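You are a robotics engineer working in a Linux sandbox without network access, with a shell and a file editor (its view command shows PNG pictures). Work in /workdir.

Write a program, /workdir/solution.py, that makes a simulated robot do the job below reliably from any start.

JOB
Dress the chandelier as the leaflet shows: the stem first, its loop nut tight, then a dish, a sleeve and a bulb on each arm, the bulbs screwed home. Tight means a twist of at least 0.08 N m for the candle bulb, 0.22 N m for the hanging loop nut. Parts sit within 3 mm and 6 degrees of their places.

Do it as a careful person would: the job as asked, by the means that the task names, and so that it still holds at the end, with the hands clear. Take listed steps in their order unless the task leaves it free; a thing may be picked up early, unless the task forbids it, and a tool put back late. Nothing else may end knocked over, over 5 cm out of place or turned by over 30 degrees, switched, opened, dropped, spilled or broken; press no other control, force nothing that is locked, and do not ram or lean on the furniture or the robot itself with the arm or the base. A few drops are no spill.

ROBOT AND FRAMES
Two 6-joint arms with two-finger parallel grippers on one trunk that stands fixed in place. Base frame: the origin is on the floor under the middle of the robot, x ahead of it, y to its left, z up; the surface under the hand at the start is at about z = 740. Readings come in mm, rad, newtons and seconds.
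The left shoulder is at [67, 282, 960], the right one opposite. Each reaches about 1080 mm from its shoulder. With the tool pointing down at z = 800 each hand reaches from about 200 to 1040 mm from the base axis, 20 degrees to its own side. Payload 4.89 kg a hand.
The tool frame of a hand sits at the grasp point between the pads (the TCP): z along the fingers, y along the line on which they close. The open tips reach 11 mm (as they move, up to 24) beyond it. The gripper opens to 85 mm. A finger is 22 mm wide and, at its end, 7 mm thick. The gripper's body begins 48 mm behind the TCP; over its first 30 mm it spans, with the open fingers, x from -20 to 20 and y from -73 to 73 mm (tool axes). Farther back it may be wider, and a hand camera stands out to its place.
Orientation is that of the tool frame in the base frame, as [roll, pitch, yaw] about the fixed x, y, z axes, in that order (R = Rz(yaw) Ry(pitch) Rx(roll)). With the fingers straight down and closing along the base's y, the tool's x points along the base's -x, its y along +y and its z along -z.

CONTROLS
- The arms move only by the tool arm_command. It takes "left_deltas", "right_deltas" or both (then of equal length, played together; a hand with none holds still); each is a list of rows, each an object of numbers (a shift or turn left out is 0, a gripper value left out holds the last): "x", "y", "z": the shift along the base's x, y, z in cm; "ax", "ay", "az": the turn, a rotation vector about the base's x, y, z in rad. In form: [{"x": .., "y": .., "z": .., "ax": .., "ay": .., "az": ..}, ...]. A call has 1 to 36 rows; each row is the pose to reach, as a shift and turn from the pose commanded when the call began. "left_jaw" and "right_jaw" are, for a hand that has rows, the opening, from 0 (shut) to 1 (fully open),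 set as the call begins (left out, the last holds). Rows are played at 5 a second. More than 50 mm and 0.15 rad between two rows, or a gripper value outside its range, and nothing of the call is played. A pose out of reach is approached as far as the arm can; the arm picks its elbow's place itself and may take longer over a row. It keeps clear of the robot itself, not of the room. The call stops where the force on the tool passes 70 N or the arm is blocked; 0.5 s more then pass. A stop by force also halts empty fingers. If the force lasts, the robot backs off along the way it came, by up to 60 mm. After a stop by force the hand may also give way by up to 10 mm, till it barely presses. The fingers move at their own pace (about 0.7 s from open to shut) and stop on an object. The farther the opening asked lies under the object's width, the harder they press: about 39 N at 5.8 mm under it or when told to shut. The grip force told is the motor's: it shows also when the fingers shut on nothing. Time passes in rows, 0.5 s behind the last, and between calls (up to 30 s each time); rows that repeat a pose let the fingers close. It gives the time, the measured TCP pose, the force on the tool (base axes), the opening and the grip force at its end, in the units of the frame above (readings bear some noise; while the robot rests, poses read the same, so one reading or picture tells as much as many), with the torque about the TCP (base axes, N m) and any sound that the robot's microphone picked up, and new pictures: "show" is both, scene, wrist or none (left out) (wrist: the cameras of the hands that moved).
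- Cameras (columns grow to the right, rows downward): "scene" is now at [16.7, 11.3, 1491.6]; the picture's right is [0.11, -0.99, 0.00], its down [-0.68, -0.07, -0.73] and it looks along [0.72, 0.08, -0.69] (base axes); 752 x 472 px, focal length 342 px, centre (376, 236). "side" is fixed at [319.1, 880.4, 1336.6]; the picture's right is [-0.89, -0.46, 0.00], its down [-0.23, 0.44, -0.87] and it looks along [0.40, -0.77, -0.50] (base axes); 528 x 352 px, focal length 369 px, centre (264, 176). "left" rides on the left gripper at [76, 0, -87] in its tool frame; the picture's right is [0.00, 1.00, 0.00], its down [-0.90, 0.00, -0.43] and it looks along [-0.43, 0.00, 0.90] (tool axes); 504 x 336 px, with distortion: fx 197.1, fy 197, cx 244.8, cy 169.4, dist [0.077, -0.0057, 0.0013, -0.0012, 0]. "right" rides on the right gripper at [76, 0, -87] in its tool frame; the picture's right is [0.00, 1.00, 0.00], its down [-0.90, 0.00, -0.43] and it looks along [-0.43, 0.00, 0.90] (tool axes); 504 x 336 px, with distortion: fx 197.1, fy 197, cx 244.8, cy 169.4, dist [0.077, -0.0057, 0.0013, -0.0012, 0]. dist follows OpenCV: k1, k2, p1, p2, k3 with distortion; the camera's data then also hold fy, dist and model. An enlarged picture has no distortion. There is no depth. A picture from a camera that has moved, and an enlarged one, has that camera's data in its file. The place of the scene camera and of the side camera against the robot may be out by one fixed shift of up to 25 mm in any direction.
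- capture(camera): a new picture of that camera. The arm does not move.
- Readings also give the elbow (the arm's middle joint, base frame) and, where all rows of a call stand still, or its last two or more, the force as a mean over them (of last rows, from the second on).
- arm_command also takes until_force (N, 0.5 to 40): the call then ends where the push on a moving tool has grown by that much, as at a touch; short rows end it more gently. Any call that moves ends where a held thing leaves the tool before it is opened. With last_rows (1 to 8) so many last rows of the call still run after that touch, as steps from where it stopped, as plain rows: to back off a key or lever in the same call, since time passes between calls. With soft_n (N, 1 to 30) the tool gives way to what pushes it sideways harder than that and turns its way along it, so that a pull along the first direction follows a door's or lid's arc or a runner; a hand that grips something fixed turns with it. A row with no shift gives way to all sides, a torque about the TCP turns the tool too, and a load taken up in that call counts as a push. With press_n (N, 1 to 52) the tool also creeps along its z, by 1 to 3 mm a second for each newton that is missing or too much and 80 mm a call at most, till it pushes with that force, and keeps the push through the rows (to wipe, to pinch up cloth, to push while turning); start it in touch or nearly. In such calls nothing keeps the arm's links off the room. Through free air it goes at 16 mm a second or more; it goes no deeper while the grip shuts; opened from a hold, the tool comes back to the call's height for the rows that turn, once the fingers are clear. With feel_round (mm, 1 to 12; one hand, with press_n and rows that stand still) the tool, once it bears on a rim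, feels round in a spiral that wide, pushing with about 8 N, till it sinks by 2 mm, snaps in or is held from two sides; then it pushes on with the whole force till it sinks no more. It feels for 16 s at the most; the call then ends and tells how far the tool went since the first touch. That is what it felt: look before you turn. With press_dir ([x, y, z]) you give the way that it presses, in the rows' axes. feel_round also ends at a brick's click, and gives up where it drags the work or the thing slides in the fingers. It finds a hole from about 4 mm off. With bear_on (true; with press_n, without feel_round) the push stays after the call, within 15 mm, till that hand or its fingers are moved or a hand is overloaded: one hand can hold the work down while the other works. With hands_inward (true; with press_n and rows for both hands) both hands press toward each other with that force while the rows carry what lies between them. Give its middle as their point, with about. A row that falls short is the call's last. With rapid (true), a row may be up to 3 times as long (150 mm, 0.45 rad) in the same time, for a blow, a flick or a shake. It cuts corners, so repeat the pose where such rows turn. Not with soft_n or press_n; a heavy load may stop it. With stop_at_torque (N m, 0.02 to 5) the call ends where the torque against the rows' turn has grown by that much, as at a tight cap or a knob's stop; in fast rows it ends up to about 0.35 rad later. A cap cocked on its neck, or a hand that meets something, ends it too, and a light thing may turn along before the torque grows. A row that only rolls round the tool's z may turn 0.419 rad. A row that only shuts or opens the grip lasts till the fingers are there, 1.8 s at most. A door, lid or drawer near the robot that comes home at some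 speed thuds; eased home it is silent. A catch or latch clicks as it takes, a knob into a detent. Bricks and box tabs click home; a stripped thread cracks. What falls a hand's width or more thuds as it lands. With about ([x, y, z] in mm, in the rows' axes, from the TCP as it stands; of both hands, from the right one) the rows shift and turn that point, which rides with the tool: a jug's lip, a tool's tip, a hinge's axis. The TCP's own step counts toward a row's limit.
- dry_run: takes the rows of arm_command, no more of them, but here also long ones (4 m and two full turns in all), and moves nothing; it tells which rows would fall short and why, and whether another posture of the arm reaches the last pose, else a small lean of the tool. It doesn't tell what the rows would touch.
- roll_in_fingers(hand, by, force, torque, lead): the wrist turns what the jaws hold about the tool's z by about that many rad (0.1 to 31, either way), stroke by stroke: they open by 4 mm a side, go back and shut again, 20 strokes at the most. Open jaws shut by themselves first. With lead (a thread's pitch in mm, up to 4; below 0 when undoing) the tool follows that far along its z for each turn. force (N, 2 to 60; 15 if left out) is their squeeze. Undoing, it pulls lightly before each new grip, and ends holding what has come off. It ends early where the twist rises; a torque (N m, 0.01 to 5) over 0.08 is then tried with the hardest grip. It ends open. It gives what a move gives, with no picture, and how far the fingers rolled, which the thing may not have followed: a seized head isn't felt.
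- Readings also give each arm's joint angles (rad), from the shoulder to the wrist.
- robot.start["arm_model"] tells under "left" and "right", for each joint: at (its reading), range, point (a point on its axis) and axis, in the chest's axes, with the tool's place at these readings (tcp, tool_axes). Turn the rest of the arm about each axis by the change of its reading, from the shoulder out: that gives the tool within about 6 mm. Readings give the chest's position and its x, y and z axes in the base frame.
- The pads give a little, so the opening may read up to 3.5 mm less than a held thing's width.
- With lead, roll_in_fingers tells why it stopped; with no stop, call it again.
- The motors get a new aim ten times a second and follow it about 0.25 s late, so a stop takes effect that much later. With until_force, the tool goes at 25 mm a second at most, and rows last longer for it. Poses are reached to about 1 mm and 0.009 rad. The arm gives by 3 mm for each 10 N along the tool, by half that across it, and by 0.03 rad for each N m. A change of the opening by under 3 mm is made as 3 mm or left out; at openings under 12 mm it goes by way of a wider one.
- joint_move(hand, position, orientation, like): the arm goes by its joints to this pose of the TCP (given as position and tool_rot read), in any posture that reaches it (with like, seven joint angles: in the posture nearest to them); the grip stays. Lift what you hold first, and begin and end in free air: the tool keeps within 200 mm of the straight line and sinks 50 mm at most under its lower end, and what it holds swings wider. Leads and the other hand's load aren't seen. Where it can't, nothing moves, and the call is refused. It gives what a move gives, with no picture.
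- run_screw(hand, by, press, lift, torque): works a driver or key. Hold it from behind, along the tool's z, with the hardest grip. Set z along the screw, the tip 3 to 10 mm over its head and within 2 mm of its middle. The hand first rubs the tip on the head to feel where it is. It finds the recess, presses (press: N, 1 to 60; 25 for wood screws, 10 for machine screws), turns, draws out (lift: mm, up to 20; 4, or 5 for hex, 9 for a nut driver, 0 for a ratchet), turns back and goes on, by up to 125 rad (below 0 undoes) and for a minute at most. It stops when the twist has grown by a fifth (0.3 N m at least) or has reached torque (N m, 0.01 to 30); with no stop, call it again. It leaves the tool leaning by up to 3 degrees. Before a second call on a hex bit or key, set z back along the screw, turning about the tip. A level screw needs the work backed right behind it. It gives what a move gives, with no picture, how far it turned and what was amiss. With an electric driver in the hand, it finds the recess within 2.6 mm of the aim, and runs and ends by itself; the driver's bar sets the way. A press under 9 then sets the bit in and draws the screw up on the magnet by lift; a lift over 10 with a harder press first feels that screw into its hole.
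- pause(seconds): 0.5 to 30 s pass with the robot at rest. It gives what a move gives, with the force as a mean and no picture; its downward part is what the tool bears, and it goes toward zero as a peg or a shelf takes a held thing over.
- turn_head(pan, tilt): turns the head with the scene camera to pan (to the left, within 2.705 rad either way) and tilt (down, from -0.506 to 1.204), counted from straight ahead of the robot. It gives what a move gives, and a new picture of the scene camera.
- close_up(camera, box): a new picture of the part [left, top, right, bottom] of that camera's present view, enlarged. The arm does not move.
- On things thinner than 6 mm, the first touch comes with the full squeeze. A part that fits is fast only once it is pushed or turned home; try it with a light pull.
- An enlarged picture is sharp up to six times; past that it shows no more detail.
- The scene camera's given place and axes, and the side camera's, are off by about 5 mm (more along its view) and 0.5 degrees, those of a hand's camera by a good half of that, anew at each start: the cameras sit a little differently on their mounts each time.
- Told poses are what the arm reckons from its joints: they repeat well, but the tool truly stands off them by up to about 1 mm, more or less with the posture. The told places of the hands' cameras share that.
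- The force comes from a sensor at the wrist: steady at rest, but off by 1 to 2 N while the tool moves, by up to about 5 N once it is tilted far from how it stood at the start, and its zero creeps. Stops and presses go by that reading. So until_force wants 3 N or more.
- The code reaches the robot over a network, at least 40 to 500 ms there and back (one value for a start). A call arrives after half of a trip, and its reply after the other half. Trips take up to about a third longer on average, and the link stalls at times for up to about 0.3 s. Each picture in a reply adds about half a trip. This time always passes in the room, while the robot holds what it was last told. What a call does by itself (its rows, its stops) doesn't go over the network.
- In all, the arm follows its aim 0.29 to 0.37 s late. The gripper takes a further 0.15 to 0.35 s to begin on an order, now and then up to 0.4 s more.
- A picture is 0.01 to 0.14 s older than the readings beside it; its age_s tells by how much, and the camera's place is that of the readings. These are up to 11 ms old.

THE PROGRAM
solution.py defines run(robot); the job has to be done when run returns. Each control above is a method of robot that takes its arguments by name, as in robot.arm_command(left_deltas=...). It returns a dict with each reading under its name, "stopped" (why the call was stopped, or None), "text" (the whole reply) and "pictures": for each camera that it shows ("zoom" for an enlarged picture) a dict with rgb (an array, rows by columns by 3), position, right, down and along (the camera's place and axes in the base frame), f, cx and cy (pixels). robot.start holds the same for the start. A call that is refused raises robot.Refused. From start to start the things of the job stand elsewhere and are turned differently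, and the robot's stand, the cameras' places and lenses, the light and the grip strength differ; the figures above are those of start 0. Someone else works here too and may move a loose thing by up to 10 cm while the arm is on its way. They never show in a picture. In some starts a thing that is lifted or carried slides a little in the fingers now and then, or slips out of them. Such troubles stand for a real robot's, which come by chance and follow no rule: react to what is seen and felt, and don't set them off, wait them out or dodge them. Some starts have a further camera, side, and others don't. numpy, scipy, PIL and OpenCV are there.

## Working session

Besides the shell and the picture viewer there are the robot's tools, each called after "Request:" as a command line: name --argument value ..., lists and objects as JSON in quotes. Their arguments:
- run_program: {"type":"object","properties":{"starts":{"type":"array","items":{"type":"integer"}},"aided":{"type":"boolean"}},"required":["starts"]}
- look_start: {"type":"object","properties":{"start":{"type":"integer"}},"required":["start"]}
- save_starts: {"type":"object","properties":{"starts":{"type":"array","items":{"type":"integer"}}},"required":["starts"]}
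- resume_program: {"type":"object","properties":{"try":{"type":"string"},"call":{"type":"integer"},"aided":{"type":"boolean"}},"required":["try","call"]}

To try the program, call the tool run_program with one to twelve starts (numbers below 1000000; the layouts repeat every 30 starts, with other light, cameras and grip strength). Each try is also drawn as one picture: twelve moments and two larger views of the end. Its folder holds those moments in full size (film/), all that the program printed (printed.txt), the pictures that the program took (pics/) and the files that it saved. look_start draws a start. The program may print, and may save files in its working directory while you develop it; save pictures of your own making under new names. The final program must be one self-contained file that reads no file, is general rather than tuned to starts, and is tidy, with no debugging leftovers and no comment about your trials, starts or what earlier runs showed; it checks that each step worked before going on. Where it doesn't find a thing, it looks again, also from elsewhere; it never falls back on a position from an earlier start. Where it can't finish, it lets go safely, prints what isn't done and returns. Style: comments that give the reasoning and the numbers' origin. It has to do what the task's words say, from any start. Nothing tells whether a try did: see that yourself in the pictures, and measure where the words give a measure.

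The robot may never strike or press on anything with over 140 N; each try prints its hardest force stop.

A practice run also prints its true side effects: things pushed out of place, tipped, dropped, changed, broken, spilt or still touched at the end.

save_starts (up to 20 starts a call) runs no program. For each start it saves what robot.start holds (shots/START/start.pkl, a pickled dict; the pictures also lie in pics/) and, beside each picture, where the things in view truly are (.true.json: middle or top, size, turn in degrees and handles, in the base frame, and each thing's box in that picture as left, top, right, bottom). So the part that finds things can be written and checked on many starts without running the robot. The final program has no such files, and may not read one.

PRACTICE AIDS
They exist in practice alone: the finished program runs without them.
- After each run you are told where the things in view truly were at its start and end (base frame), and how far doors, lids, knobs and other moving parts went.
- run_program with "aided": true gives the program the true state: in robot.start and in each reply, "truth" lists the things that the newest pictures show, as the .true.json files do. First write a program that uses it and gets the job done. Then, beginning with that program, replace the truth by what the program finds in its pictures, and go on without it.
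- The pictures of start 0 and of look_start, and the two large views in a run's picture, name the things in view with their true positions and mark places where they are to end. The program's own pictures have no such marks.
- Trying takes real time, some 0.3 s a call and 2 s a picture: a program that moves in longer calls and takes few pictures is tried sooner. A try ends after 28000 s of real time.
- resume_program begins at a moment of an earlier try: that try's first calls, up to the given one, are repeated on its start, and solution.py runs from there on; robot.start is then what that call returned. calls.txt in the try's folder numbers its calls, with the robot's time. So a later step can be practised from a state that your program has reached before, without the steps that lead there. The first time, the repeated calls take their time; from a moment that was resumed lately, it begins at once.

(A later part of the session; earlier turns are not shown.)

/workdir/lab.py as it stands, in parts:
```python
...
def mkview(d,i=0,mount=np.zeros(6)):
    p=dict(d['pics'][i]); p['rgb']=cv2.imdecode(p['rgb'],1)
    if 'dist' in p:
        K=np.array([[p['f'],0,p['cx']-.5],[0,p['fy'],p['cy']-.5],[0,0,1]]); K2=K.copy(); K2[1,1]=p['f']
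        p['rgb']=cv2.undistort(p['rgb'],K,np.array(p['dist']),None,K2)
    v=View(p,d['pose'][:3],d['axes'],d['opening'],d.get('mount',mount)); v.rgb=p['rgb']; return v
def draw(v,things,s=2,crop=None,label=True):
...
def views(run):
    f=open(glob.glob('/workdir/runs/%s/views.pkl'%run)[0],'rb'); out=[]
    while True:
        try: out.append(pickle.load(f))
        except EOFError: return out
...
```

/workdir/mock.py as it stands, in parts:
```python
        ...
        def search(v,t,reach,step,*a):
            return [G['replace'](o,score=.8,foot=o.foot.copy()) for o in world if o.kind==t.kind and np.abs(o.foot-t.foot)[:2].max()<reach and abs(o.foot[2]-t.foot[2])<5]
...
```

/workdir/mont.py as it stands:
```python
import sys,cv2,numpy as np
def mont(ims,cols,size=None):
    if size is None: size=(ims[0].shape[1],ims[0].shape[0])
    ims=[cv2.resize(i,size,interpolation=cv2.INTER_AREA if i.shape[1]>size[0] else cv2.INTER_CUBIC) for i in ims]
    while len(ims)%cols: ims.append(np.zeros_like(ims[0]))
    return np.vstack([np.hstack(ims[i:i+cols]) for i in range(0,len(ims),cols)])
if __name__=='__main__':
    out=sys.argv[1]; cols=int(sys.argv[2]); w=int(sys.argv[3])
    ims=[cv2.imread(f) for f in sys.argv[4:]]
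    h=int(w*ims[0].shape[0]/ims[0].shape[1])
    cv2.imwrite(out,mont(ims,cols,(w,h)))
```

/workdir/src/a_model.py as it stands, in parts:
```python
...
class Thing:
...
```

```bash
cd /workdir; for s in 1 3 ; do echo == $s; grep -v -e 'not there' -e 'plan sleeve' runs/014_start$s/printed.txt | sed -e 's/ose now lies.*/STOP/' -e 's/stopped in row.*/STOP/' | cut -c1-170 | awk '/CK stem/{p=1} /CK bulb1/{p=0} p'; done
```

```text
== 1
160 CK stem 69
160 plan nut[ 795.2 -362.1  739.9] s0.71 loop115 right [75. 35.] [0. 0.] 11.70
172 shut 21 nut[ 794.8 -361.3  740. ] s0.59 loop115 [ 0.5 -0.6 -0.5] w 27.10 23.6 [-1.   0.3 -1.7]
174 LOST nut [ 792.9 -367.5  826.6   74.9   35. ] 0.00 STOP
174 TROUBLE the nut is not in the fingers
182 plan nut[ 793.4 -358.8  740. ] s0.64 loop75 right [35. 35.] [0. 0.] 11.70
196 shut 23 nut[ 795.  -359.5  740. ] s0.48 loop80 [-0.3  0.2  0.1] w 27.10 24.0 [-0.1  0.1 -1.6]
202 beside 24 az 95.00 21.68 held [-0.7  1.1 -0.4] [-0.1  0.2] 0.74 target [0.1 0.7] 0.61 w 27.10
206 down 7.52 [ 0.2 -0.1] [-1.1  1.  -1.3] STOP
208 pressed 7.52 [-0.9  1.   1.2] [  7. -12.  -7.]
211 first 110.00 40.00 [833.2  24.4 971.5  40.   35.1] 7.72 [ 0.   1.3 -0.1] [  7. -35.  -3.] None
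214 after 25 [ 0.9 -0.3  0.7] 0.62 nut[839.4  29.7 945.2] s0.00 loop84
214 CK nut0 93
214 arc left -35.00 -330.00 0
222 look 26 [ 0.4 -0.1  0.5] 0.56 [ 839.4   29.7 1018.3  -35.    20. ]
236 stroke 0 w 27.70 [ 2.3  0.8 -0.2] 1.97 az -65.26 -329.94 265 z 944.13 [ 5.2 -0.3 -0.5] 4.94 
249 stroke 1 w 27.70 [ 1.1 -1.7  0.9] 3.15 az -149.92 -311.70 426 z 943.46 [-0.1 -0.1  0.6] -0.93 STOP
265 curve [5, 5, 3, 4, 5, 4, 5, 3, 4, 5, 4, 6]
267 released 3.97
282 stroke 2 w 27.70 [-0.1  1.   0.7] 0.02 az -35.00 -330.11 722 z 942.13 [ 4.7  0.2 -0.1] 1.04 
299 stroke 3 w 27.70 [ 3.  -0.4 -0.4] 2.86 az -89.96 -329.98 962 z 941.13 [ 5.  -0.4  0.4] 1.98 
313 stroke 4 w 27.70 [ 0.5 -1.6  0.1] 3.07 az -149.94 -330.17 1142 z 940.38 [ 7.9 -2.  -0.5] 2.39 
324 stroke 5 w 27.70 [ 1.6 -2.3  0.5] 1.11 az -150.07 -330.10 1322 z 940.00 [ 5.2 -1.6  0.3] 5.65 
332 stroke 6 w 27.70 [ 1.8 -1.7  0.5] 1.02 az -150.03 -165.93 1338 z 940.00 [ 0.7 -0.5 -0.2] -5.98 STOP
365 curve [4, 2, 6, 11, 10, 12, 11, 11, 9, 8, 15, 8, 9, 7, 16, 22, 24, 24, 24, 16, 19, 18, 19, 20, 17]
368 released 18.10
374 stroke 7 w 28.10 [0.2 0.2 0.5] -1.00 az -35.27 -36.21 1339 z 940.00 [ 1.1 -0.4  0.7] -17.05 STOP
406 curve [15, 8, 12, 9, 9, 7, 4, 5, 9, 21, 21, 22, 21, 21, 20, 22, 20, 17, 14, 15, 13, 14, 7, 7, 2]
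408 released 2.99
412 stroke 8 w 27.70 [ 3.6 -0.1  0.4] -7.02 az -85.28 -87.20 1341 z 940.00 [ 0.8 -0.8 -0.1] -31.01 STOP
444 curve [5, 4, 19, 23, 29, 27, 27, 25, 21, 19, 17, 19, 15, 15, 21, 24, 17, 25, 27, 25, 32, 32, 26, 27, 24]
446 released 23.92
450 stroke 9 w 30.00 [ 5.2 -1.7  0.3] 3.42 az -135.71 -135.96 1341 z 940.00 [ 1.6 -0.6 -0.2] -5.82 STOP
471 curve [26, 26, 25, 23, 21, 21, 10, 16, 15, 14, 10, 8, 7, 4, 2, 3]
474 released 1.84
479 stroke 10 w 27.70 [ 2.2  1.9 -0.3] 5.07 az -35.00 -35.52 1341 z 940.00 [ 1.3  0.5 -0.8] -9.99 STOP
511 curve [21, 21, 20, 17, 14, 6, 10, 7, 4, 5, 9, 16, 23, 24, 22, 23, 25, 22, 22, 18, 19, 14, 15, 14, 11]
513 released 10.00
517 stroke 11 w 28.10 [2.  1.5 0.5] -9.96 az -37.83 -38.56 1342 z 940.00 [1.9 0.3 0. ] -11.93 STOP
550 curve [17, 16, 13, 12, 11, 2, 5, 3, 4, 8, 11, 23, 25, 24, 23, 19, 19, 20, 17, 14, 15, 15, 12, 10, 8]
551 released 9.99
556 stroke 12 w 27.70 [ 3.  -0.4  0. ] -2.92 az -87.62 -88.69 1343 z 940.00 [ 2.  -0.5  0.2] -23.99 STOP
588 curve [7, 7, 4, 4, 18, 22, 25, 24, 25, 21, 20, 20, 21, 16, 11, 15, 18, 21, 33, 28, 29, 25, 29, 28, 30]
590 released 29.06
594 look 27 [-1.7  1.2 -0.4] 0.32 nut[839.4  29.7 940. ] s0.00 loop-1607
594 CK nut 330
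594 plan dish[705.6 264.2 740.1] s0.68 left [-20.  35.] [0. 0.] 11.70
605 shut 28 dish[705.3 264.2 740. ] s0.87 [-0.5  0.  -0.1] w 56.10 24.4 [ 1.1 -0.2  0.7]
611 beside 29 az -65.00 13.61 held [-0.1 -0.1 -0.3] [0.6 0.2] 0.77 target [0.1 0.5] 0.67 w 56.10
617 down 64.63 of 67.30 [0.3 0. ] [ 0.6 -0.3  4.7] w 56.10 
621 after 30 [ 0.6  0.1 -1.2] 0.76 [ 6.4 10. ]
634 TROUBLE the sleeve was not where it had been seen
647 TROUBLE the sleeve was not where it had been seen
650 plan bulb[ 887.9 -231.9  744.2] s0.79 right [275.  35.] [0. 0.] 7.02
674 shut 39 bulb[ 888.9 -232.8  743.5] s0.88 [-0.2 -0.3  0.1] w 32.70 23.6 [1.5 0.3 2.1]
689 beside 40 az 45.00 23.76 held [ 0.2 -0.8  1.2] [-0.3 -0.4] 0.70 target [0.9 0.1] 0.61 w 32.70
693 down 5.90 [ 0.3 -0.2] [-0.1 -0.7 -0.6] STOP
695 pressed 5.90 [ 0.1 -0.4  1.4] [ 10. -16.  -2.]
696 first 60.00 35.00 [966.1  30.3 929.1  35.   34.8] 6.00 [0.4 0.5 1.5] [  4. -20.  -6.] None
699 after 41 [ 1.2 -0.   0.7] 0.99 bulb[964.4  29.6 878.3] s0.00
699 CK bulb0 380
699 arc left -35.00 -85.00 50
708 look 42 [ 0.1  0.4 -0.3] 0.98 [964.5  29.5 977.4 -35.   49.9]
716 stroke 0 w 31.70 [1.  2.  0.6] 3.98 az -35.00 -85.01 50 z 877.93 [2.9 0.2 2.1] -5.23 
726 stroke 1 w 32.70 [0.4 0.3 0.5] -0.02 az -35.00 -85.13 100 z 877.54 [ 1.7  0.8 -0.1] 0.82 STOP
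729 curve [-5, -9]
730 released -3.14
737 stroke 2 w 32.70 [0.9 2.7 0.1] 2.04 az -35.00 -84.43 150 z 877.12 [ 6.5  4.9 -0.4] -6.09 
747 stroke 3 w 33.30 [1.3 2.3 0.5] -0.44 az -35.00 -84.84 199 z 876.74 [1.4 0.5 0.6] -2.47 STOP
750 curve [-7, -11]
751 released -4.44
759 stroke 4 w 32.70 [1.3 2.1 0.7] 3.46 az -35.00 -84.90 249 z 876.32 [15.   0.   1.4] -5.81 
769 stroke 5 w 33.30 [1.6 2.5 1. ] 0.49 az -35.00 -84.78 299 z 875.93 [0.2 1.1 1. ] 0.74 STOP
771 curve [-5, -4]
773 released 1.20
781 stroke 6 w 33.70 [4.9 1.1 0.4] 0.92 az -35.00 -84.66 349 z 875.52 [13.7  1.8  3. ] -15.27 
791 stroke 7 w 31.70 [1.6 2.  0.6] 3.58 az -35.00 -84.84 399 z 875.13 [7.2 1.9 0. ] -1.52 
801 stroke 8 w 32.70 [1.6 2.8 0.3] -4.27 az -35.00 -84.98 449 z 874.74 [11.7  1.4  0. ] -15.99 
811 stroke 9 w 32.70 [0.  2.6 0. ] -3.32 az -35.00 -85.09 499 z 874.35 [1.9 3.4 0.9] -9.55 
821 stroke 10 w 33.30 [1.  2.5 0. ] 1.82 az -35.00 -85.11 549 z 873.96 [4.  3.  1.7] -4.24 
832 stroke 11 w 32.30 [ 1.6  2.1 -0.1] -9.10 az -35.00 -84.87 599 z 873.57 [3.3 0.8 0.4] -10.33 STOP
835 curve [-18, -14]
837 released -1.31
844 stroke 12 w 33.30 [2.8 2.5 0.9] -4.79 az -35.00 -84.38 648 z 873.16 [ 2.3  0.6 -1. ] -11.94 STOP
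847 curve [-4, -2]
849 released 7.01
858 stroke 13 w 33.70 [1.3 2.7 0.7] -2.74 az -35.00 -79.37 692 z 872.78 [ 0.3 -0.8  0.6] -9.57 STOP
863 curve [-8, -16, -12, -14]
865 released -1.63
872 stroke 14 w 32.00 [0.  1.  0.6] -0.02 az -35.00 -84.91 742 z 872.33 [ 8.8 -0.7  0.2] -7.33 
883 stroke 15 w 32.70 [1.1 1.9 1. ] 5.84 az -35.00 -85.04 792 z 871.94 [0.2 1.2 1.8] -0.18 STOP
885 curve [-5, -5]
888 released 2.67
895 stroke 16 w 32.70 [1.3 1.7 0.7] 5.14 az -35.00 -84.29 842 z 871.53 [0.1 0.9 0.5] -3.74 STOP
898 curve [-4, -9]
900 released -5.62
908 stroke 17 w 33.70 [0.9 2.1 0.1] 4.90 az -35.00 -85.02 892 z 871.11 [3.6 2.1 2.3] -2.34 
917 stroke 18 w 32.70 [0.3 1.1 0.3] 5.98 az -35.00 -85.06 942 z 870.72 [10.9  1.7  0.8] -10.33 
927 stroke 19 w 33.30 [ 0.3 -0.3  2.7] 4.94 az -35.00 -85.18 992 z 870.33 [ 2.6 -1.1  2.9] 0.76 STOP
930 curve [-6, -2]
932 released 5.58
939 stroke 20 w 33.70 [-1.1  2.6  0. ] 2.34 az -35.00 -81.28 1038 z 869.94 [ 2.6 -0.5  0.1] -27.51 STOP
944 curve [3, 18, 13, -28]
946 released -20.08
951 stroke 21 w 32.70 [0.8 2.2 0.3] 5.35 az -35.00 -35.46 1039 z 869.88 [ 1.8 -0.3  0.1] -23.43 STOP
954 curve [13, 52]
955 released 50.36
958 look 43 [-0.   0.4 -0.1] 0.99 bulb[964.4  29.6 869.9] s0.00
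958 plan dish[707.5 383.1 740.2] s0.65 left [-5. 35.] [0. 0.] 11.70
969 shut 44 dish[707.3 383.4 740. ] s0.87 [-0.   0.   0.6] w 55.10 24.0 [ 1.4 -0.2  1. ]
975 beside 45 az -35.00 24.92 held [-0.3  0.2 -0.7] [-0.1 -0.2] 0.73 target [ 0.4 -0.1] 0.71 w 55.10
981 down 65.04 of 67.30 [ 0.1 -0.1] [ 0.9 -0.8  4.6] w 55.10 
984 after 46 [ 0.6 -0.4 -1.1] 0.80 [ 6. 10.]
994 TROUBLE the sleeve was not where it had been seen
1008 TROUBLE the sleeve was not where it had been seen
1011 plan bulb[ 888.9 -359.2  743.8] s0.80 right [90. 40.] [0. 0.] 9.03
1027 shut 55 bulb[ 889.1 -359.   743.5] s0.80 [ 0.5 -0.3 -0.5] w 33.30 23.7 [-0.3  0.6 -0.4]
1034 beside 56 az 45.00 14.03 held [ 0.8 -0.8  0.2] [ 0.4 -0. ] 0.84 target [0.5 0. ] 0.60 w 33.30
1039 down 6.69 [ 0.6 -0.1] [-0.1  0.1  0.4] STOP
1040 pressed 6.69 [2.8 1.  1.5] [  4. -10.  -7.]
1042 first 45.00 45.00 [878.5 148.6 928.4  45.   40. ] 6.69 [2.7 1.3 1.3] [  2. -13.  -9.] None
1045 after 57 [ 0.8 -0.1  1.2] 0.93 bulb[878.1 148.5 877.6] s0.00
== 3
167 CK stem 70
167 plan nut[ 812.6 -364.6  739.8] s0.82 loop120 right [80. 35.] [0. 0.] 11.70
180 shut 21 nut[ 812.3 -364.2  740. ] s0.78 loop120 [-0.2 -0.6 -0.1] w 27.20 33.1 [-1.9  0.5 -0.6]
187 beside 22 az 95.00 21.18 held [ 0.2  0.5 -0.4] [-0.6  0.1] 0.76 target [-0.   0.8] 0.63 w 27.20
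192 down 7.42 [ 0.1 -0.1] [-1.2  0.1 -0.2] STOP
193 pressed 7.42 [-1.4  0.3  1.8] [  6. -14.  -5.]
197 first 110.00 40.00 [833.8  25.7 971.1  40.   34.8] 7.82 [ 2.6 -0.8  2.6] [  8. -13. -11.] None
201 after 23 [0.1 0.8 0.4] 0.74 nut[840.2  30.4 945.3] s0.00 loop80
201 CK nut0 84
201 arc left -35.00 -330.00 0
209 look 24 [ 0.4 -0.4  0.1] 0.69 [ 840.2   30.4 1018.2  -35.    20. ]
222 stroke 0 w 27.60 [-2.5 -0.6 -0.2] 3.06 az -69.99 -330.08 260 z 944.24 [-2.9 -2.2  0.1] 3.98 
237 stroke 1 w 27.60 [ 1.3 -2.   0.6] 1.98 az -150.04 -330.07 440 z 943.49 [-2.8 -2.7  0.1] 4.97 
251 stroke 2 w 27.60 [ 2.1 -1.8  0.2] 0.96 az -149.99 -329.93 620 z 942.74 [ 3.1 -5.6  0.1] 5.88 
264 stroke 3 w 27.60 [ 2.8 -3.1 -0.1] 1.07 az -149.96 -284.20 754 z 942.19 [ 0.  -0.1  0.3] -1.99 STOP
281 curve [4, 4, 5, 5, 5, 4, 2, 5, 5, 3, 2, 1]
283 released -0.97
293 stroke 4 w 27.60 [-0.1 -0.1  0. ] 2.00 az -127.30 -330.03 957 z 941.24 [-3.3 -2.3  0.4] -0.15 
306 stroke 5 w 27.60 [ 1.2 -1.8  0.7] 0.98 az -150.02 -330.00 1137 z 940.49 [-3.1 -2.2  0.3] 3.00 
319 stroke 6 w 27.60 [ 1.4 -1.4  0.3] 2.03 az -150.07 -330.07 1317 z 940.00 [-2.4 -2.7  0.7] -0.96 
327 stroke 7 w 27.60 [ 2.4 -1.6  0.4] 0.82 az -149.97 -178.76 1346 z 940.00 [ 0.2 -0.2  0. ] -11.01 STOP
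362 curve [2, 11, 5, 12, 10, 15, 7, 13, 20, 14, 27, 21, 31, 33, 33, 33, 28, 31, 29, 27, 22, 24, 21, 14, 15]
364 released 14.58
370 stroke 8 w 27.60 [-4.4 -3.2  0.8] -4.72 az -47.79 -49.39 1347 z 940.00 [-1.2 -0.5 -0.4] -33.92 STOP
404 curve [15, 9, 9, 6, 11, 22, 32, 33, 32, 34, 32, 32, 27, 32, 23, 26, 22, 17, 14, 13, 12, 9, 3, 6, 11]
406 released 11.00
410 stroke 9 w 27.60 [-1.   0.2  0.9] -5.98 az -98.11 -99.18 1348 z 940.00 [ 0.7 -0.5 -0.9] -35.99 STOP
433 curve [28, 33, 38, 32, 36, 37, 20, 28, 31, 22, 24, 24, 27, 31, 36, 51]
435 released 50.66
439 look 25 [ 0.3 -0.6 -0. ] 0.34 nut[840.2  30.4 940. ] s0.00 loop-1419
439 CK nut 209
439 plan dish[688.3 321.3 740.2] s0.66 left [-40.  35.] [0. 0.] 11.70
450 shut 26 dish[689.1 321.3 740. ] s0.81 [0.2 0.  0.5] w 55.60 33.6 [ 2.1 -1.3  0.5]
456 beside 27 az -65.00 13.44 held [ 0.6  0.2 -0.4] [ 0.2 -0. ] 0.75 target [ 0.4 -0.5] 0.77 w 55.60
463 down 64.47 of 67.30 [ 0.3 -0.5] [ 2.3 -1.1  5.5] w 55.60 
467 after 28 [ 0.5 -1.1 -0.8] 0.81 [ 6.8 10. ]
477 TROUBLE the sleeve was not where it had been seen
489 TROUBLE the sleeve was not where it had been seen
493 plan bulb[ 889.6 -357.9  744. ] s0.94 right [95. 50.] [0. 0.] 8.96
509 shut 37 bulb[ 890.5 -358.6  743.5] s1.00 [-0.2  0.1 -0.1] w 33.20 33.4 [-1.9 -0.3 -0.9]
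515 beside 38 az 65.00 29.27 held [0.5 1.2 0.7] [ 0.1 -0.1] 0.80 target [-0.1  0.2] 0.45 w 33.20
519 down 6.37 [0.6 0.3] [-1.5  0.2  0.2] STOP
521 pressed 6.37 [-1.4  0.3  2.2] [ 12. -14. -19.]
523 first 75.00 40.00 [965.   30.3 928.6  40.1  50.2] 6.57 [1.9 0.9 2.5] [  9. -33. -18.] None
527 after 39 [-0.2 -0.   0.8] 0.99 bulb[965.2  30.6 877.7] s0.00
527 CK bulb0 257
527 arc left -35.00 -80.00 45
537 look 40 [-0.  -0.4  0.6] 0.98 [965.2  30.5 976.8 -34.9  45.1]
545 stroke 0 w 31.60 [-0.9 -1.7  0.4] -1.89 az -35.00 -80.12 45 z 877.38 [-1.9  0.1  0.7] -29.01 
554 stroke 1 w 33.60 [-1.7 -2.4  0.4] -0.72 az -35.00 -80.01 90 z 877.03 [-3.  -0.9  1.7] -21.86 
563 stroke 2 w 32.80 [-1.5 -1.8  0.4] -1.72 az -35.00 -79.99 135 z 876.68 [-4.1 -0.3  1.8] -23.91 
573 stroke 3 w 33.60 [-2.  -2.   0.7] -1.68 az -35.00 -80.04 180 z 876.33 [-1.4 -2.   3.7] -28.69 
583 stroke 4 w 32.40 [-2.4 -3.   0.5] 7.33 az -35.00 -79.87 225 z 875.98 [-5.   0.   2.7] -21.92 
592 stroke 5 w 33.60 [-1.4 -1.9  0.6] -3.66 az -35.00 -80.11 270 z 875.64 [ 0.  -1.9  1.8] -26.72 
601 stroke 6 w 32.80 [-2.6 -2.8  1.8] 0.27 az -35.00 -80.05 315 z 875.28 [-3.3 -1.9  3.4] -27.86 
610 stroke 7 w 33.60 [-1.2 -2.8  2.8] 3.38 az -35.00 -80.00 360 z 874.94 [-0.4 -2.1  4.2] -27.79 
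620 stroke 8 w 32.80 [-1.3 -2.3  2.6] -0.71 az -35.00 -79.97 405 z 874.59 [-4.5  0.8  3.4] -28.99 
629 stroke 9 w 33.20 [-2.8 -1.6  1.5] 2.47 az -35.00 -80.02 450 z 874.24 [-1.2 -1.6  3.5] -22.50 
638 stroke 10 w 33.20 [-2.3 -3.   0.8] 1.53 az -35.00 -80.00 495 z 873.89 [-4.5  0.7  2.2] -28.81 
648 stroke 11 w 32.80 [-2.6 -1.2  1.4] -2.58 az -35.00 -80.07 540 z 873.54 [-2.1 -1.5  3.1] -31.62 
658 stroke 12 w 32.80 [-2.5 -1.8  1.5] 0.24 az -35.00 -80.07 585 z 873.19 [-1.  -1.6  3.2] -30.83 
667 stroke 13 w 33.20 [-1.7 -1.9  0.7] -0.75 az -35.00 -79.92 630 z 872.84 [ 0.1 -2.4  3.3] -30.75 
676 stroke 14 w 32.80 [-3.1 -2.1  1.7] 2.36 az -35.00 -80.07 675 z 872.49 [ 0.  -1.6  2.9] -26.64 
685 stroke 15 w 32.80 [-2.  -1.7  0.5] -0.67 az -35.00 -80.04 720 z 872.14 [-3.3 -1.9  3.5] -24.80 
694 stroke 16 w 32.80 [-0.1 -2.3  0.6] 1.33 az -35.00 -79.94 765 z 871.79 [-1.6 -1.8  2.3] -24.73 
703 stroke 17 w 32.40 [-1.3 -1.9  0.9] -7.62 az -35.00 -80.01 810 z 871.44 [-0.7 -1.8  1.7] -29.74 
713 stroke 18 w 33.60 [-1.6 -2.2  0.6] -2.58 az -35.00 -80.00 855 z 871.09 [-1.9 -2.2  3.9] -25.71 
722 stroke 19 w 32.80 [-1.6 -2.2  0.3] 1.32 az -35.00 -80.07 900 z 870.74 [-0.4 -2.1  4.3] -26.74 
732 stroke 20 w 33.60 [-1.8 -2.6  0.7] 1.56 az -35.00 -80.02 945 z 870.39 [ 0.4 -1.4  3.7] -34.60 
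741 stroke 21 w 31.60 [-2.  -2.3  0.9] -1.58 az -35.00 -80.01 990 z 870.04 [-1.  -1.5  2.8] -29.69 
750 stroke 22 w 33.60 [-1.2 -2.   0.3] -2.78 az -35.00 -80.05 1035 z 869.69 [ 1.8 -3.3  3.1] -31.62 
760 stroke 23 w 32.80 [-2.4 -2.5  0.8] -1.46 az -35.00 -79.94 1080 z 869.50 [-4.7 -1.8  4. ] -10.68 
768 stroke 24 w 33.20 [-2.2 -1.5  0.3] -3.75 az -35.00 -36.82 1082 z 869.50 [ 0.2 -1.3  0.6] -13.62 STOP
773 curve [15, 10, 10, 24]
775 released 26.96
778 look 41 [-0.1 -0.4  0.8] 0.98 bulb[965.2  30.6 869.5] s0.00
778 plan dish[692.4 405.3 740.3] s0.61 left [-5. 35.] [0. 0.] 11.70
790 shut 42 dish[693.9 405.6 740. ] s0.82 [-0.1  0.2  0.1] w 54.00 33.1 [ 1.6 -1.3  0.1]
796 beside 43 az -35.00 24.74 held [ 0.5  0.2 -0.3] [-0.1  0.4] 0.70 target [ 0.6 -0.6] 0.75 w 54.00
802 down 64.87 of 67.30 [ 0.6 -0.2] [ 2.  -2.   4.5] w 54.00 
806 after 44 [ 1.1 -0.5 -1. ] 0.80 [ 6.8 10. ]
816 TROUBLE the sleeve was not where it had been seen
829 TROUBLE the sleeve was not where it had been seen
832 plan bulb[ 890.1 -294.3  743.9] s0.87 right [15. 45.] [0. 0.] 9.38
847 shut 53 bulb[ 889.6 -294.1  743.5] s1.00 [0.1 0.  0.5] w 32.40 33.7 [-1.3 -0.3  3.6]
854 beside 54 az 45.00 13.12 held [ 0.6  1.7 -0.5] [ 0.1 -0.2] 0.82 target [0.2 0.4] 0.61 w 32.80
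859 down 7.81 [-0.   0.5] [-1.5  0.6  0.6] STOP
861 pressed 7.81 [-1.3  3.2  1.9] [  4. -20. -18.]
862 first 45.00 45.00 [878.4 148.5 929.1  45.   45.1] 7.81 [-1.3  3.2  2. ] [  3. -19. -18.] None
865 after 55 [0.  0.1 1.8] 0.99 bulb[878.6 149.3 876.5] s0.00
```

```bash
cd /workdir; for s in 0 25 ; do echo == $s; grep -v -e 'not there' -e 'plan sleeve' runs/014_start$s/printed.txt | sed -e 's/ose now lies.*/STOP/' -e 's/stopped in row.*/STOP/' | cut -c1-150 | awk '/CK calib/{p=1} /CK bulb1/{p=0} p' | grep -v -e 'stroke [1-9] ' -e 'stroke 1[0-4]' | cut -c1-140 | tail -52; done
```

```text
== 0
555 pressed 7.99 [0.4 3.3 1.3] [-2.  6. -9.]
558 first 80.00 40.00 [915.   80.5 928.4  39.9  39.9] 8.19 [1.  4.  2.2] [ -6.  -6. -11.] None
562 after 40 [-0.1  0.8  1.5] 1.00 bulb[915.   80.  876.1] s0.00
562 CK bulb0 251
562 arc left -30.00 -100.00 40
572 look 41 [-0.1 -0.1  1.1] 1.00 [914.9  80.  975.1 -29.9  40. ]
582 stroke 0 w 32.00 [-3.5 -0.2  0. ] 1.93 az -30.00 -96.33 66 z 875.56 [-2.4 -0.3  1.9] 3.95 STOP
588 curve [2, 8, 6, 8]
590 released -1.24
613 curve [12, 11, 13, 12, 11, 11, 10, 10, 16, 11]
615 released 3.72
628 curve [14, 12]
630 released 7.90
660 curve [10, 5, 9, 10, 12, 10, 12, 8, 13, 9, 11, 12, 13]
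662 released 2.75
697 curve [5, 7, 8, 11, 10, 10, 9, 8, 10, 10, 11, 12, 9, 10, 8, 11, 10, 7]
701 released 1.24
713 curve [12, 11]
717 released -0.28
732 curve [12, 16, 19, 17]
735 released 4.99
762 curve [6, 8, 7, 6, 6, 8, 11, 7, 7, 5, 8, 12]
764 released 3.32
779 curve [14, 13, 17, 16]
782 released -0.82
802 curve [13, 12, 10, 14, 12, 15, 13, 14]
805 released 6.08
826 curve [8, 11, 16, 11, 12, 11, 11, 13]
828 released 0.29
856 curve [14, 14, 14, 12, 17, 10, 14, 19, 19, 17, 14, 12, 19]
858 released 5.08
885 curve [10, 16, 12, 14, 15, 17, 17, 14, 11, 19, 14, 18]
888 released 2.00
903 curve [19, 12, 11, 18]
904 released 5.12
922 curve [19, 15, 13, 16, 18, 41]
923 released 39.95
927 look 42 [ 0.  -0.3 -0.5] 0.98 bulb[915.   80.  869.5] s0.00
927 plan dish[657.3 367.2 739.9] s0.78 left [-5. 35.] [0. 0.] 11.70
940 shut 43 dish[657.6 367.4 740. ] s0.86 [-0.   0.1 -0. ] w 56.20 38.6 [-0.1 -0.2 -1.7]
946 beside 44 az -35.00 24.47 held [ 0.   0.4 -0.6] [-0.4  0. ] 0.73 target [-0.  -0.1] 0.69 w 56.20
953 down 64.87 of 67.30 [ 0.3 -0. ] [-0.7 -0.5  2.3] w 56.20 
957 after 45 [ 0.3 -0.1 -0.8] 0.82 [ 6.1 10. ]
969 TROUBLE the sleeve was not where it had been seen
985 TROUBLE the sleeve was not where it had been seen
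989 plan bulb[ 840.3 -245.1  743.9] s0.91 right [20. 35.] [0. 0.] 8.34
1005 shut 54 bulb[ 840.2 -244.4  743.5] s0.99 [ 0.4  0.1 -0.3] w 32.00 38.4 [-0.6  0.1  0.4]
1014 beside 55 az 50.00 8.77 held [0.2 0.6 0.9] [-0.2 -0.2] 0.75 target [-0.5  0.8] 0.63 w 32.00
1019 down 6.07 [0.2 0.1] [-0.4  0.5  0.4] STOP
1021 pressed 6.07 [-0.4  0.6  2.3] [ 1. -9. -9.]
1022 first 50.00 50.00 [828.6 199.8 928.6  50.   34.8] 6.07 [-0.1  0.3  2.5] [ -3. -30.  -6.] None
1026 after 56 [-0.4  1.   0. ] 0.99 bulb[828.7 199.  878.2] s0.00
== 25
184 CK stem 69
184 plan nut[ 757.2 -403.   739.9] s0.51 loop140 right [285.  35.] [0. 0.] 9.70
203 shut 21 nut[ 757.1 -404.9  740. ] s0.44 loop85 [-0.1  0.3  0.2] w 27.60 21.0 [0.  0.  0.7]
205 LOST nut [ 755.4 -397.3  840.6  285.    34.7] 0.00 STOP
205 TROUBLE the nut is not in the fingers
244 plan nut[ 714.7 -402.6  740. ] s0.55 loop30 right [ 5. 35.] [0. 0.] 11.70
252 plan nut[ 699.7 -384.8  740. ] s0.44 loop75 right [35. 35.] [0. 0.] 11.70
287 plan nut[ 714.7 -402.   740. ] s0.56 loop30 right [ 5. 35.] [0. 0.] 11.70
295 plan nut[ 699.8 -384.6  740. ] s0.45 loop80 right [40. 35.] [0. 0.] 11.70
299 TROUBLE the nut was not where it had been seen
305 CK nut0 113
305 CK nut 113
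305 plan dish[644.1 250.6 740.2] s0.66 left [-20.  35.] [0. 0.] 11.70
320 shut 36 dish[645.3 250.2 740. ] s0.86 [-0.5  0.5  0. ] w 55.20 21.1 [ 0.9 -1.1 -1.3]
326 beside 37 az -65.00 13.40 held [ 0.3 -0.8 -0.4] [0.2 0.2] 0.80 target [-0.1 -0.4] 0.67 w 54.20
333 down 64.39 of 67.30 [ 0.5 -0.2] [-0.5 -1.   3.9] w 54.20 
338 after 38 [ 0.4 -0.6 -0.6] 0.75 [ 6.1 10. ]
350 TROUBLE the sleeve was not where it had been seen
366 TROUBLE the sleeve was not where it had been seen
371 plan bulb[ 838.8 -284.1  744.2] s0.89 right [265.  40.] [0. 0.] 7.28
395 shut 47 bulb[ 840.  -284.7  743.5] s0.88 [-0.2  0.6  0.6] w 33.50 21.2 [-0.2 -0.5  1.4]
409 beside 48 az 80.00 35.64 held [-1.5 -1.5 -0.9] [-0.1  0.2] 0.90 target [-0.2 -0.8] 0.69 w 33.50
415 down 8.16 [0.4 0.4] [-0.7 -0.3  0.1] STOP
416 pressed 8.16 [-0.8  0.   2.3] [  6. -10.  -6.]
420 first 95.00 35.00 [916.2 -21.3 929.1  35.1  40.3] 8.46 [2.6 2.7 1.6] [ 21. -11.   7.] None
424 after 49 [ 1.1 -0.7  1. ] 1.00 bulb[914.5 -20.7 875.8] s0.00
424 CK bulb0 164
424 arc right 95.00 35.00 40
426 look 50 [ 1.  -0.6  1.1] 0.98 [914.4 -20.7 974.8  35.   40. ]
438 stroke 0 w 33.20 [3.4 0.8 0.8] -8.82 az 95.00 34.89 60 z 875.32 [ 5.4 -0.1  0.5] 7.23 
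603 stroke 15 w 32.90 [13.   2.7  0.5] -3.74 az 95.00 34.92 960 z 869.50 [ 1.1 -0.9  0. ] 13.79 STOP
607 curve [5, 11]
608 released 1.87
618 stroke 16 w 31.60 [4.6 1.  0.1] -2.08 az 95.00 35.03 1020 z 869.50 [ 6.9  0.5 -1.1] 15.12 
627 stroke 17 w 33.50 [12.   2.6 -0.4] 2.50 az 95.00 79.21 1036 z 869.50 [2.  1.  0.5] -14.94 STOP
631 curve [19, 25]
633 released 20.99
637 look 51 [ 0.9 -0.5 -0. ] 0.99 bulb[914.5 -20.7 869.5] s0.00
637 plan dish[719.3 428.4 740.4] s0.65 left [-5. 35.] [0. 0.] 11.70
653 shut 52 dish[720.5 428.  740. ] s0.84 [-0.3  0.1  0.4] w 56.10 20.7 [ 1.  -1.3 -1.3]
660 beside 53 az -40.00 25.28 held [ 0.2 -0.4 -0.5] [-0.1  0.3] 0.80 target [0.5 0.1] 0.69 w 56.10
666 down 64.94 of 67.30 [ 0.4 -0.4] [ 0.1 -1.   3.9] w 56.10 
671 after 54 [ 0.8 -0.2 -0.9] 0.76 [ 6.6 10. ]
683 TROUBLE the sleeve was not where it had been seen
700 TROUBLE the sleeve was not where it had been seen
704 plan bulb[ 839.1 -411.3  744. ] s0.87 right [90. 40.] [0. 0.] 9.25
721 shut 63 bulb[ 838.3 -410.9  743.5] s0.91 [0.2 0.2 0.6] w 33.50 20.7 [-0.6 -0.1  0.8]
729 beside 64 az 95.00 20.03 held [-2.   0.5 -0.2] [-0. -0.] 0.98 target [ 0.4 -0.7] 0.65 w 33.50
734 down 7.59 [-0.7  0.1] [-0.7  0.1  0.8] STOP
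736 pressed 7.59 [-4.3 -0.8  2.3] [ 1.  6. -6.]
740 first 110.00 45.00 [828.9  95.7 928.8  45.1  40.1] 7.99 [0.6 3.3 0.9] [14. -7.  1.] None
743 after 65 [ 1.4 -0.3  1.1] 0.95 bulb[827.7  97.9 876.3] s0.00
```

```bash
cd /workdir; cat > s1.py <<'E'
from lab import *
ims=[]
for run,ns in (('014_start1',(52,53,54)),('014_start0',(52,53,51))):
    V=views(run)
    for n in ns:
        d=V[n]; v=mkview(d); g=d['pose'][:3]
        f=v.search(Thing('sleeve',np.r_[g[:2],748]),140,3)
        print(run,n,[(t.foot[:2].round(),round(t.score,2)) for t in f])
        ims.append(draw(v,f,1.2))
cv2.imwrite('v/a.png',mont(ims,3))
E
python3 s1.py
```

```text
014_start1 52 [(array([890., 419.]), np.float64(0.57)), (array([950., 314.]), np.float64(0.23)), (array([871., 425.]), np.float64(0.23)), (array([953., 388.]), np.float64(0.11))]
014_start1 53 [(array([890., 291.]), np.float64(0.71)), (array([950., 387.]), np.float64(0.66)), (array([950., 322.]), np.float64(0.65)), (array([890., 350.]), np.float64(0.32)), (array([891., 415.]), np.float64(0.24)), (array([885., 421.]), np.float64(0.12))]
014_start1 54 [(array([950., 323.]), np.float64(0.73)), (array([950., 387.]), np.float64(0.59)), (array([890., 419.]), np.float64(0.34))]
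014_start0 52 [(array([840., 341.]), np.float64(0.64)), (array([900., 437.]), np.float64(0.62)), (array([900., 373.]), np.float64(0.6)), (array([840., 396.]), np.float64(0.3))]
014_start0 53 [(array([900., 373.]), np.float64(0.72)), (array([900., 437.]), np.float64(0.54)), (array([840., 469.]), np.float64(0.39)), (array([841., 338.]), np.float64(0.26)), (array([840., 419.]), np.float64(0.22))]
014_start0 51 [(array([840., 469.]), np.float64(0.42)), (array([895., 362.]), np.float64(0.2))]
```

View /workdir/v/a.png

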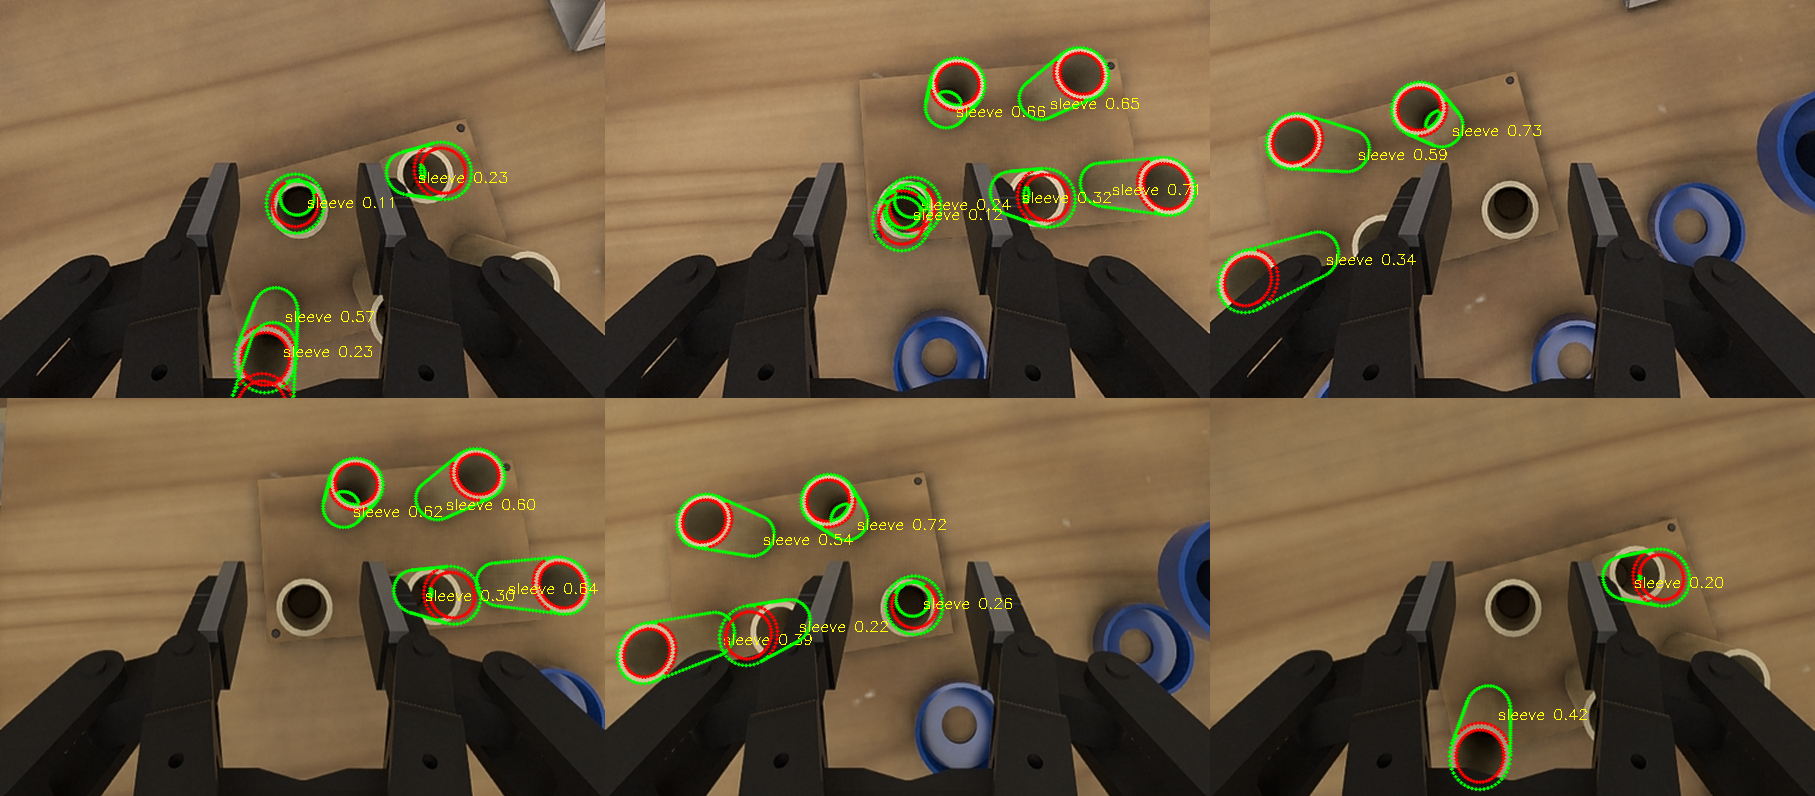

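```bash
cd /workdir; cat > s1.py <<'E'
from lab import *
ims=[]
for run,ns in (('014_start25',(21,22,25,26,28,29)),('014_start1',(21,22,23))):
    V=views(run)
    for n in ns:
        d=V[n]; v=mkview(d); im=draw(v,[],1.2); cv2.putText(im,'%d %s t%d'%(n,d['tag'],d['t']),(5,20),0,.7,(0,255,255),2); ims.append(im)
cv2.imwrite('v/a.png',mont(ims,3))
E
python3 s1.py; sed -n 68,76p runs/014_start25/calls.txt; sed -n 68,76p runs/014_start1/calls.txt; grep -h -e LOST -e SOUND runs/014*/printed.txt
```

```text
68 184.2 s arm_command
69 184.6 s close_up
70 193.2 s arm_command
71 195.3 s arm_command
72 195.5 s close_up
73 201.3 s arm_command
74 203.1 s arm_command
75 205.0 s arm_command
76 206.4 s arm_command
68 160.9 s arm_command
69 161.0 s close_up
70 165.5 s arm_command
71 165.5 s close_up
72 171.2 s arm_command
73 172.5 s arm_command
74 174.4 s arm_command
75 175.5 s arm_command
76 176.6 s arm_command
174 LOST nut [ 792.9 -367.5  826.6   74.9   35. ] 0.00 stopped in row 6 (right hand): the held thing left the tool; the commanded pose is now the measured one
205 LOST nut [ 755.4 -397.3  840.6  285.    34.7] 0.00 stopped in row 7 (right hand): the held thing left the tool; the commanded pose is now the measured one
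```

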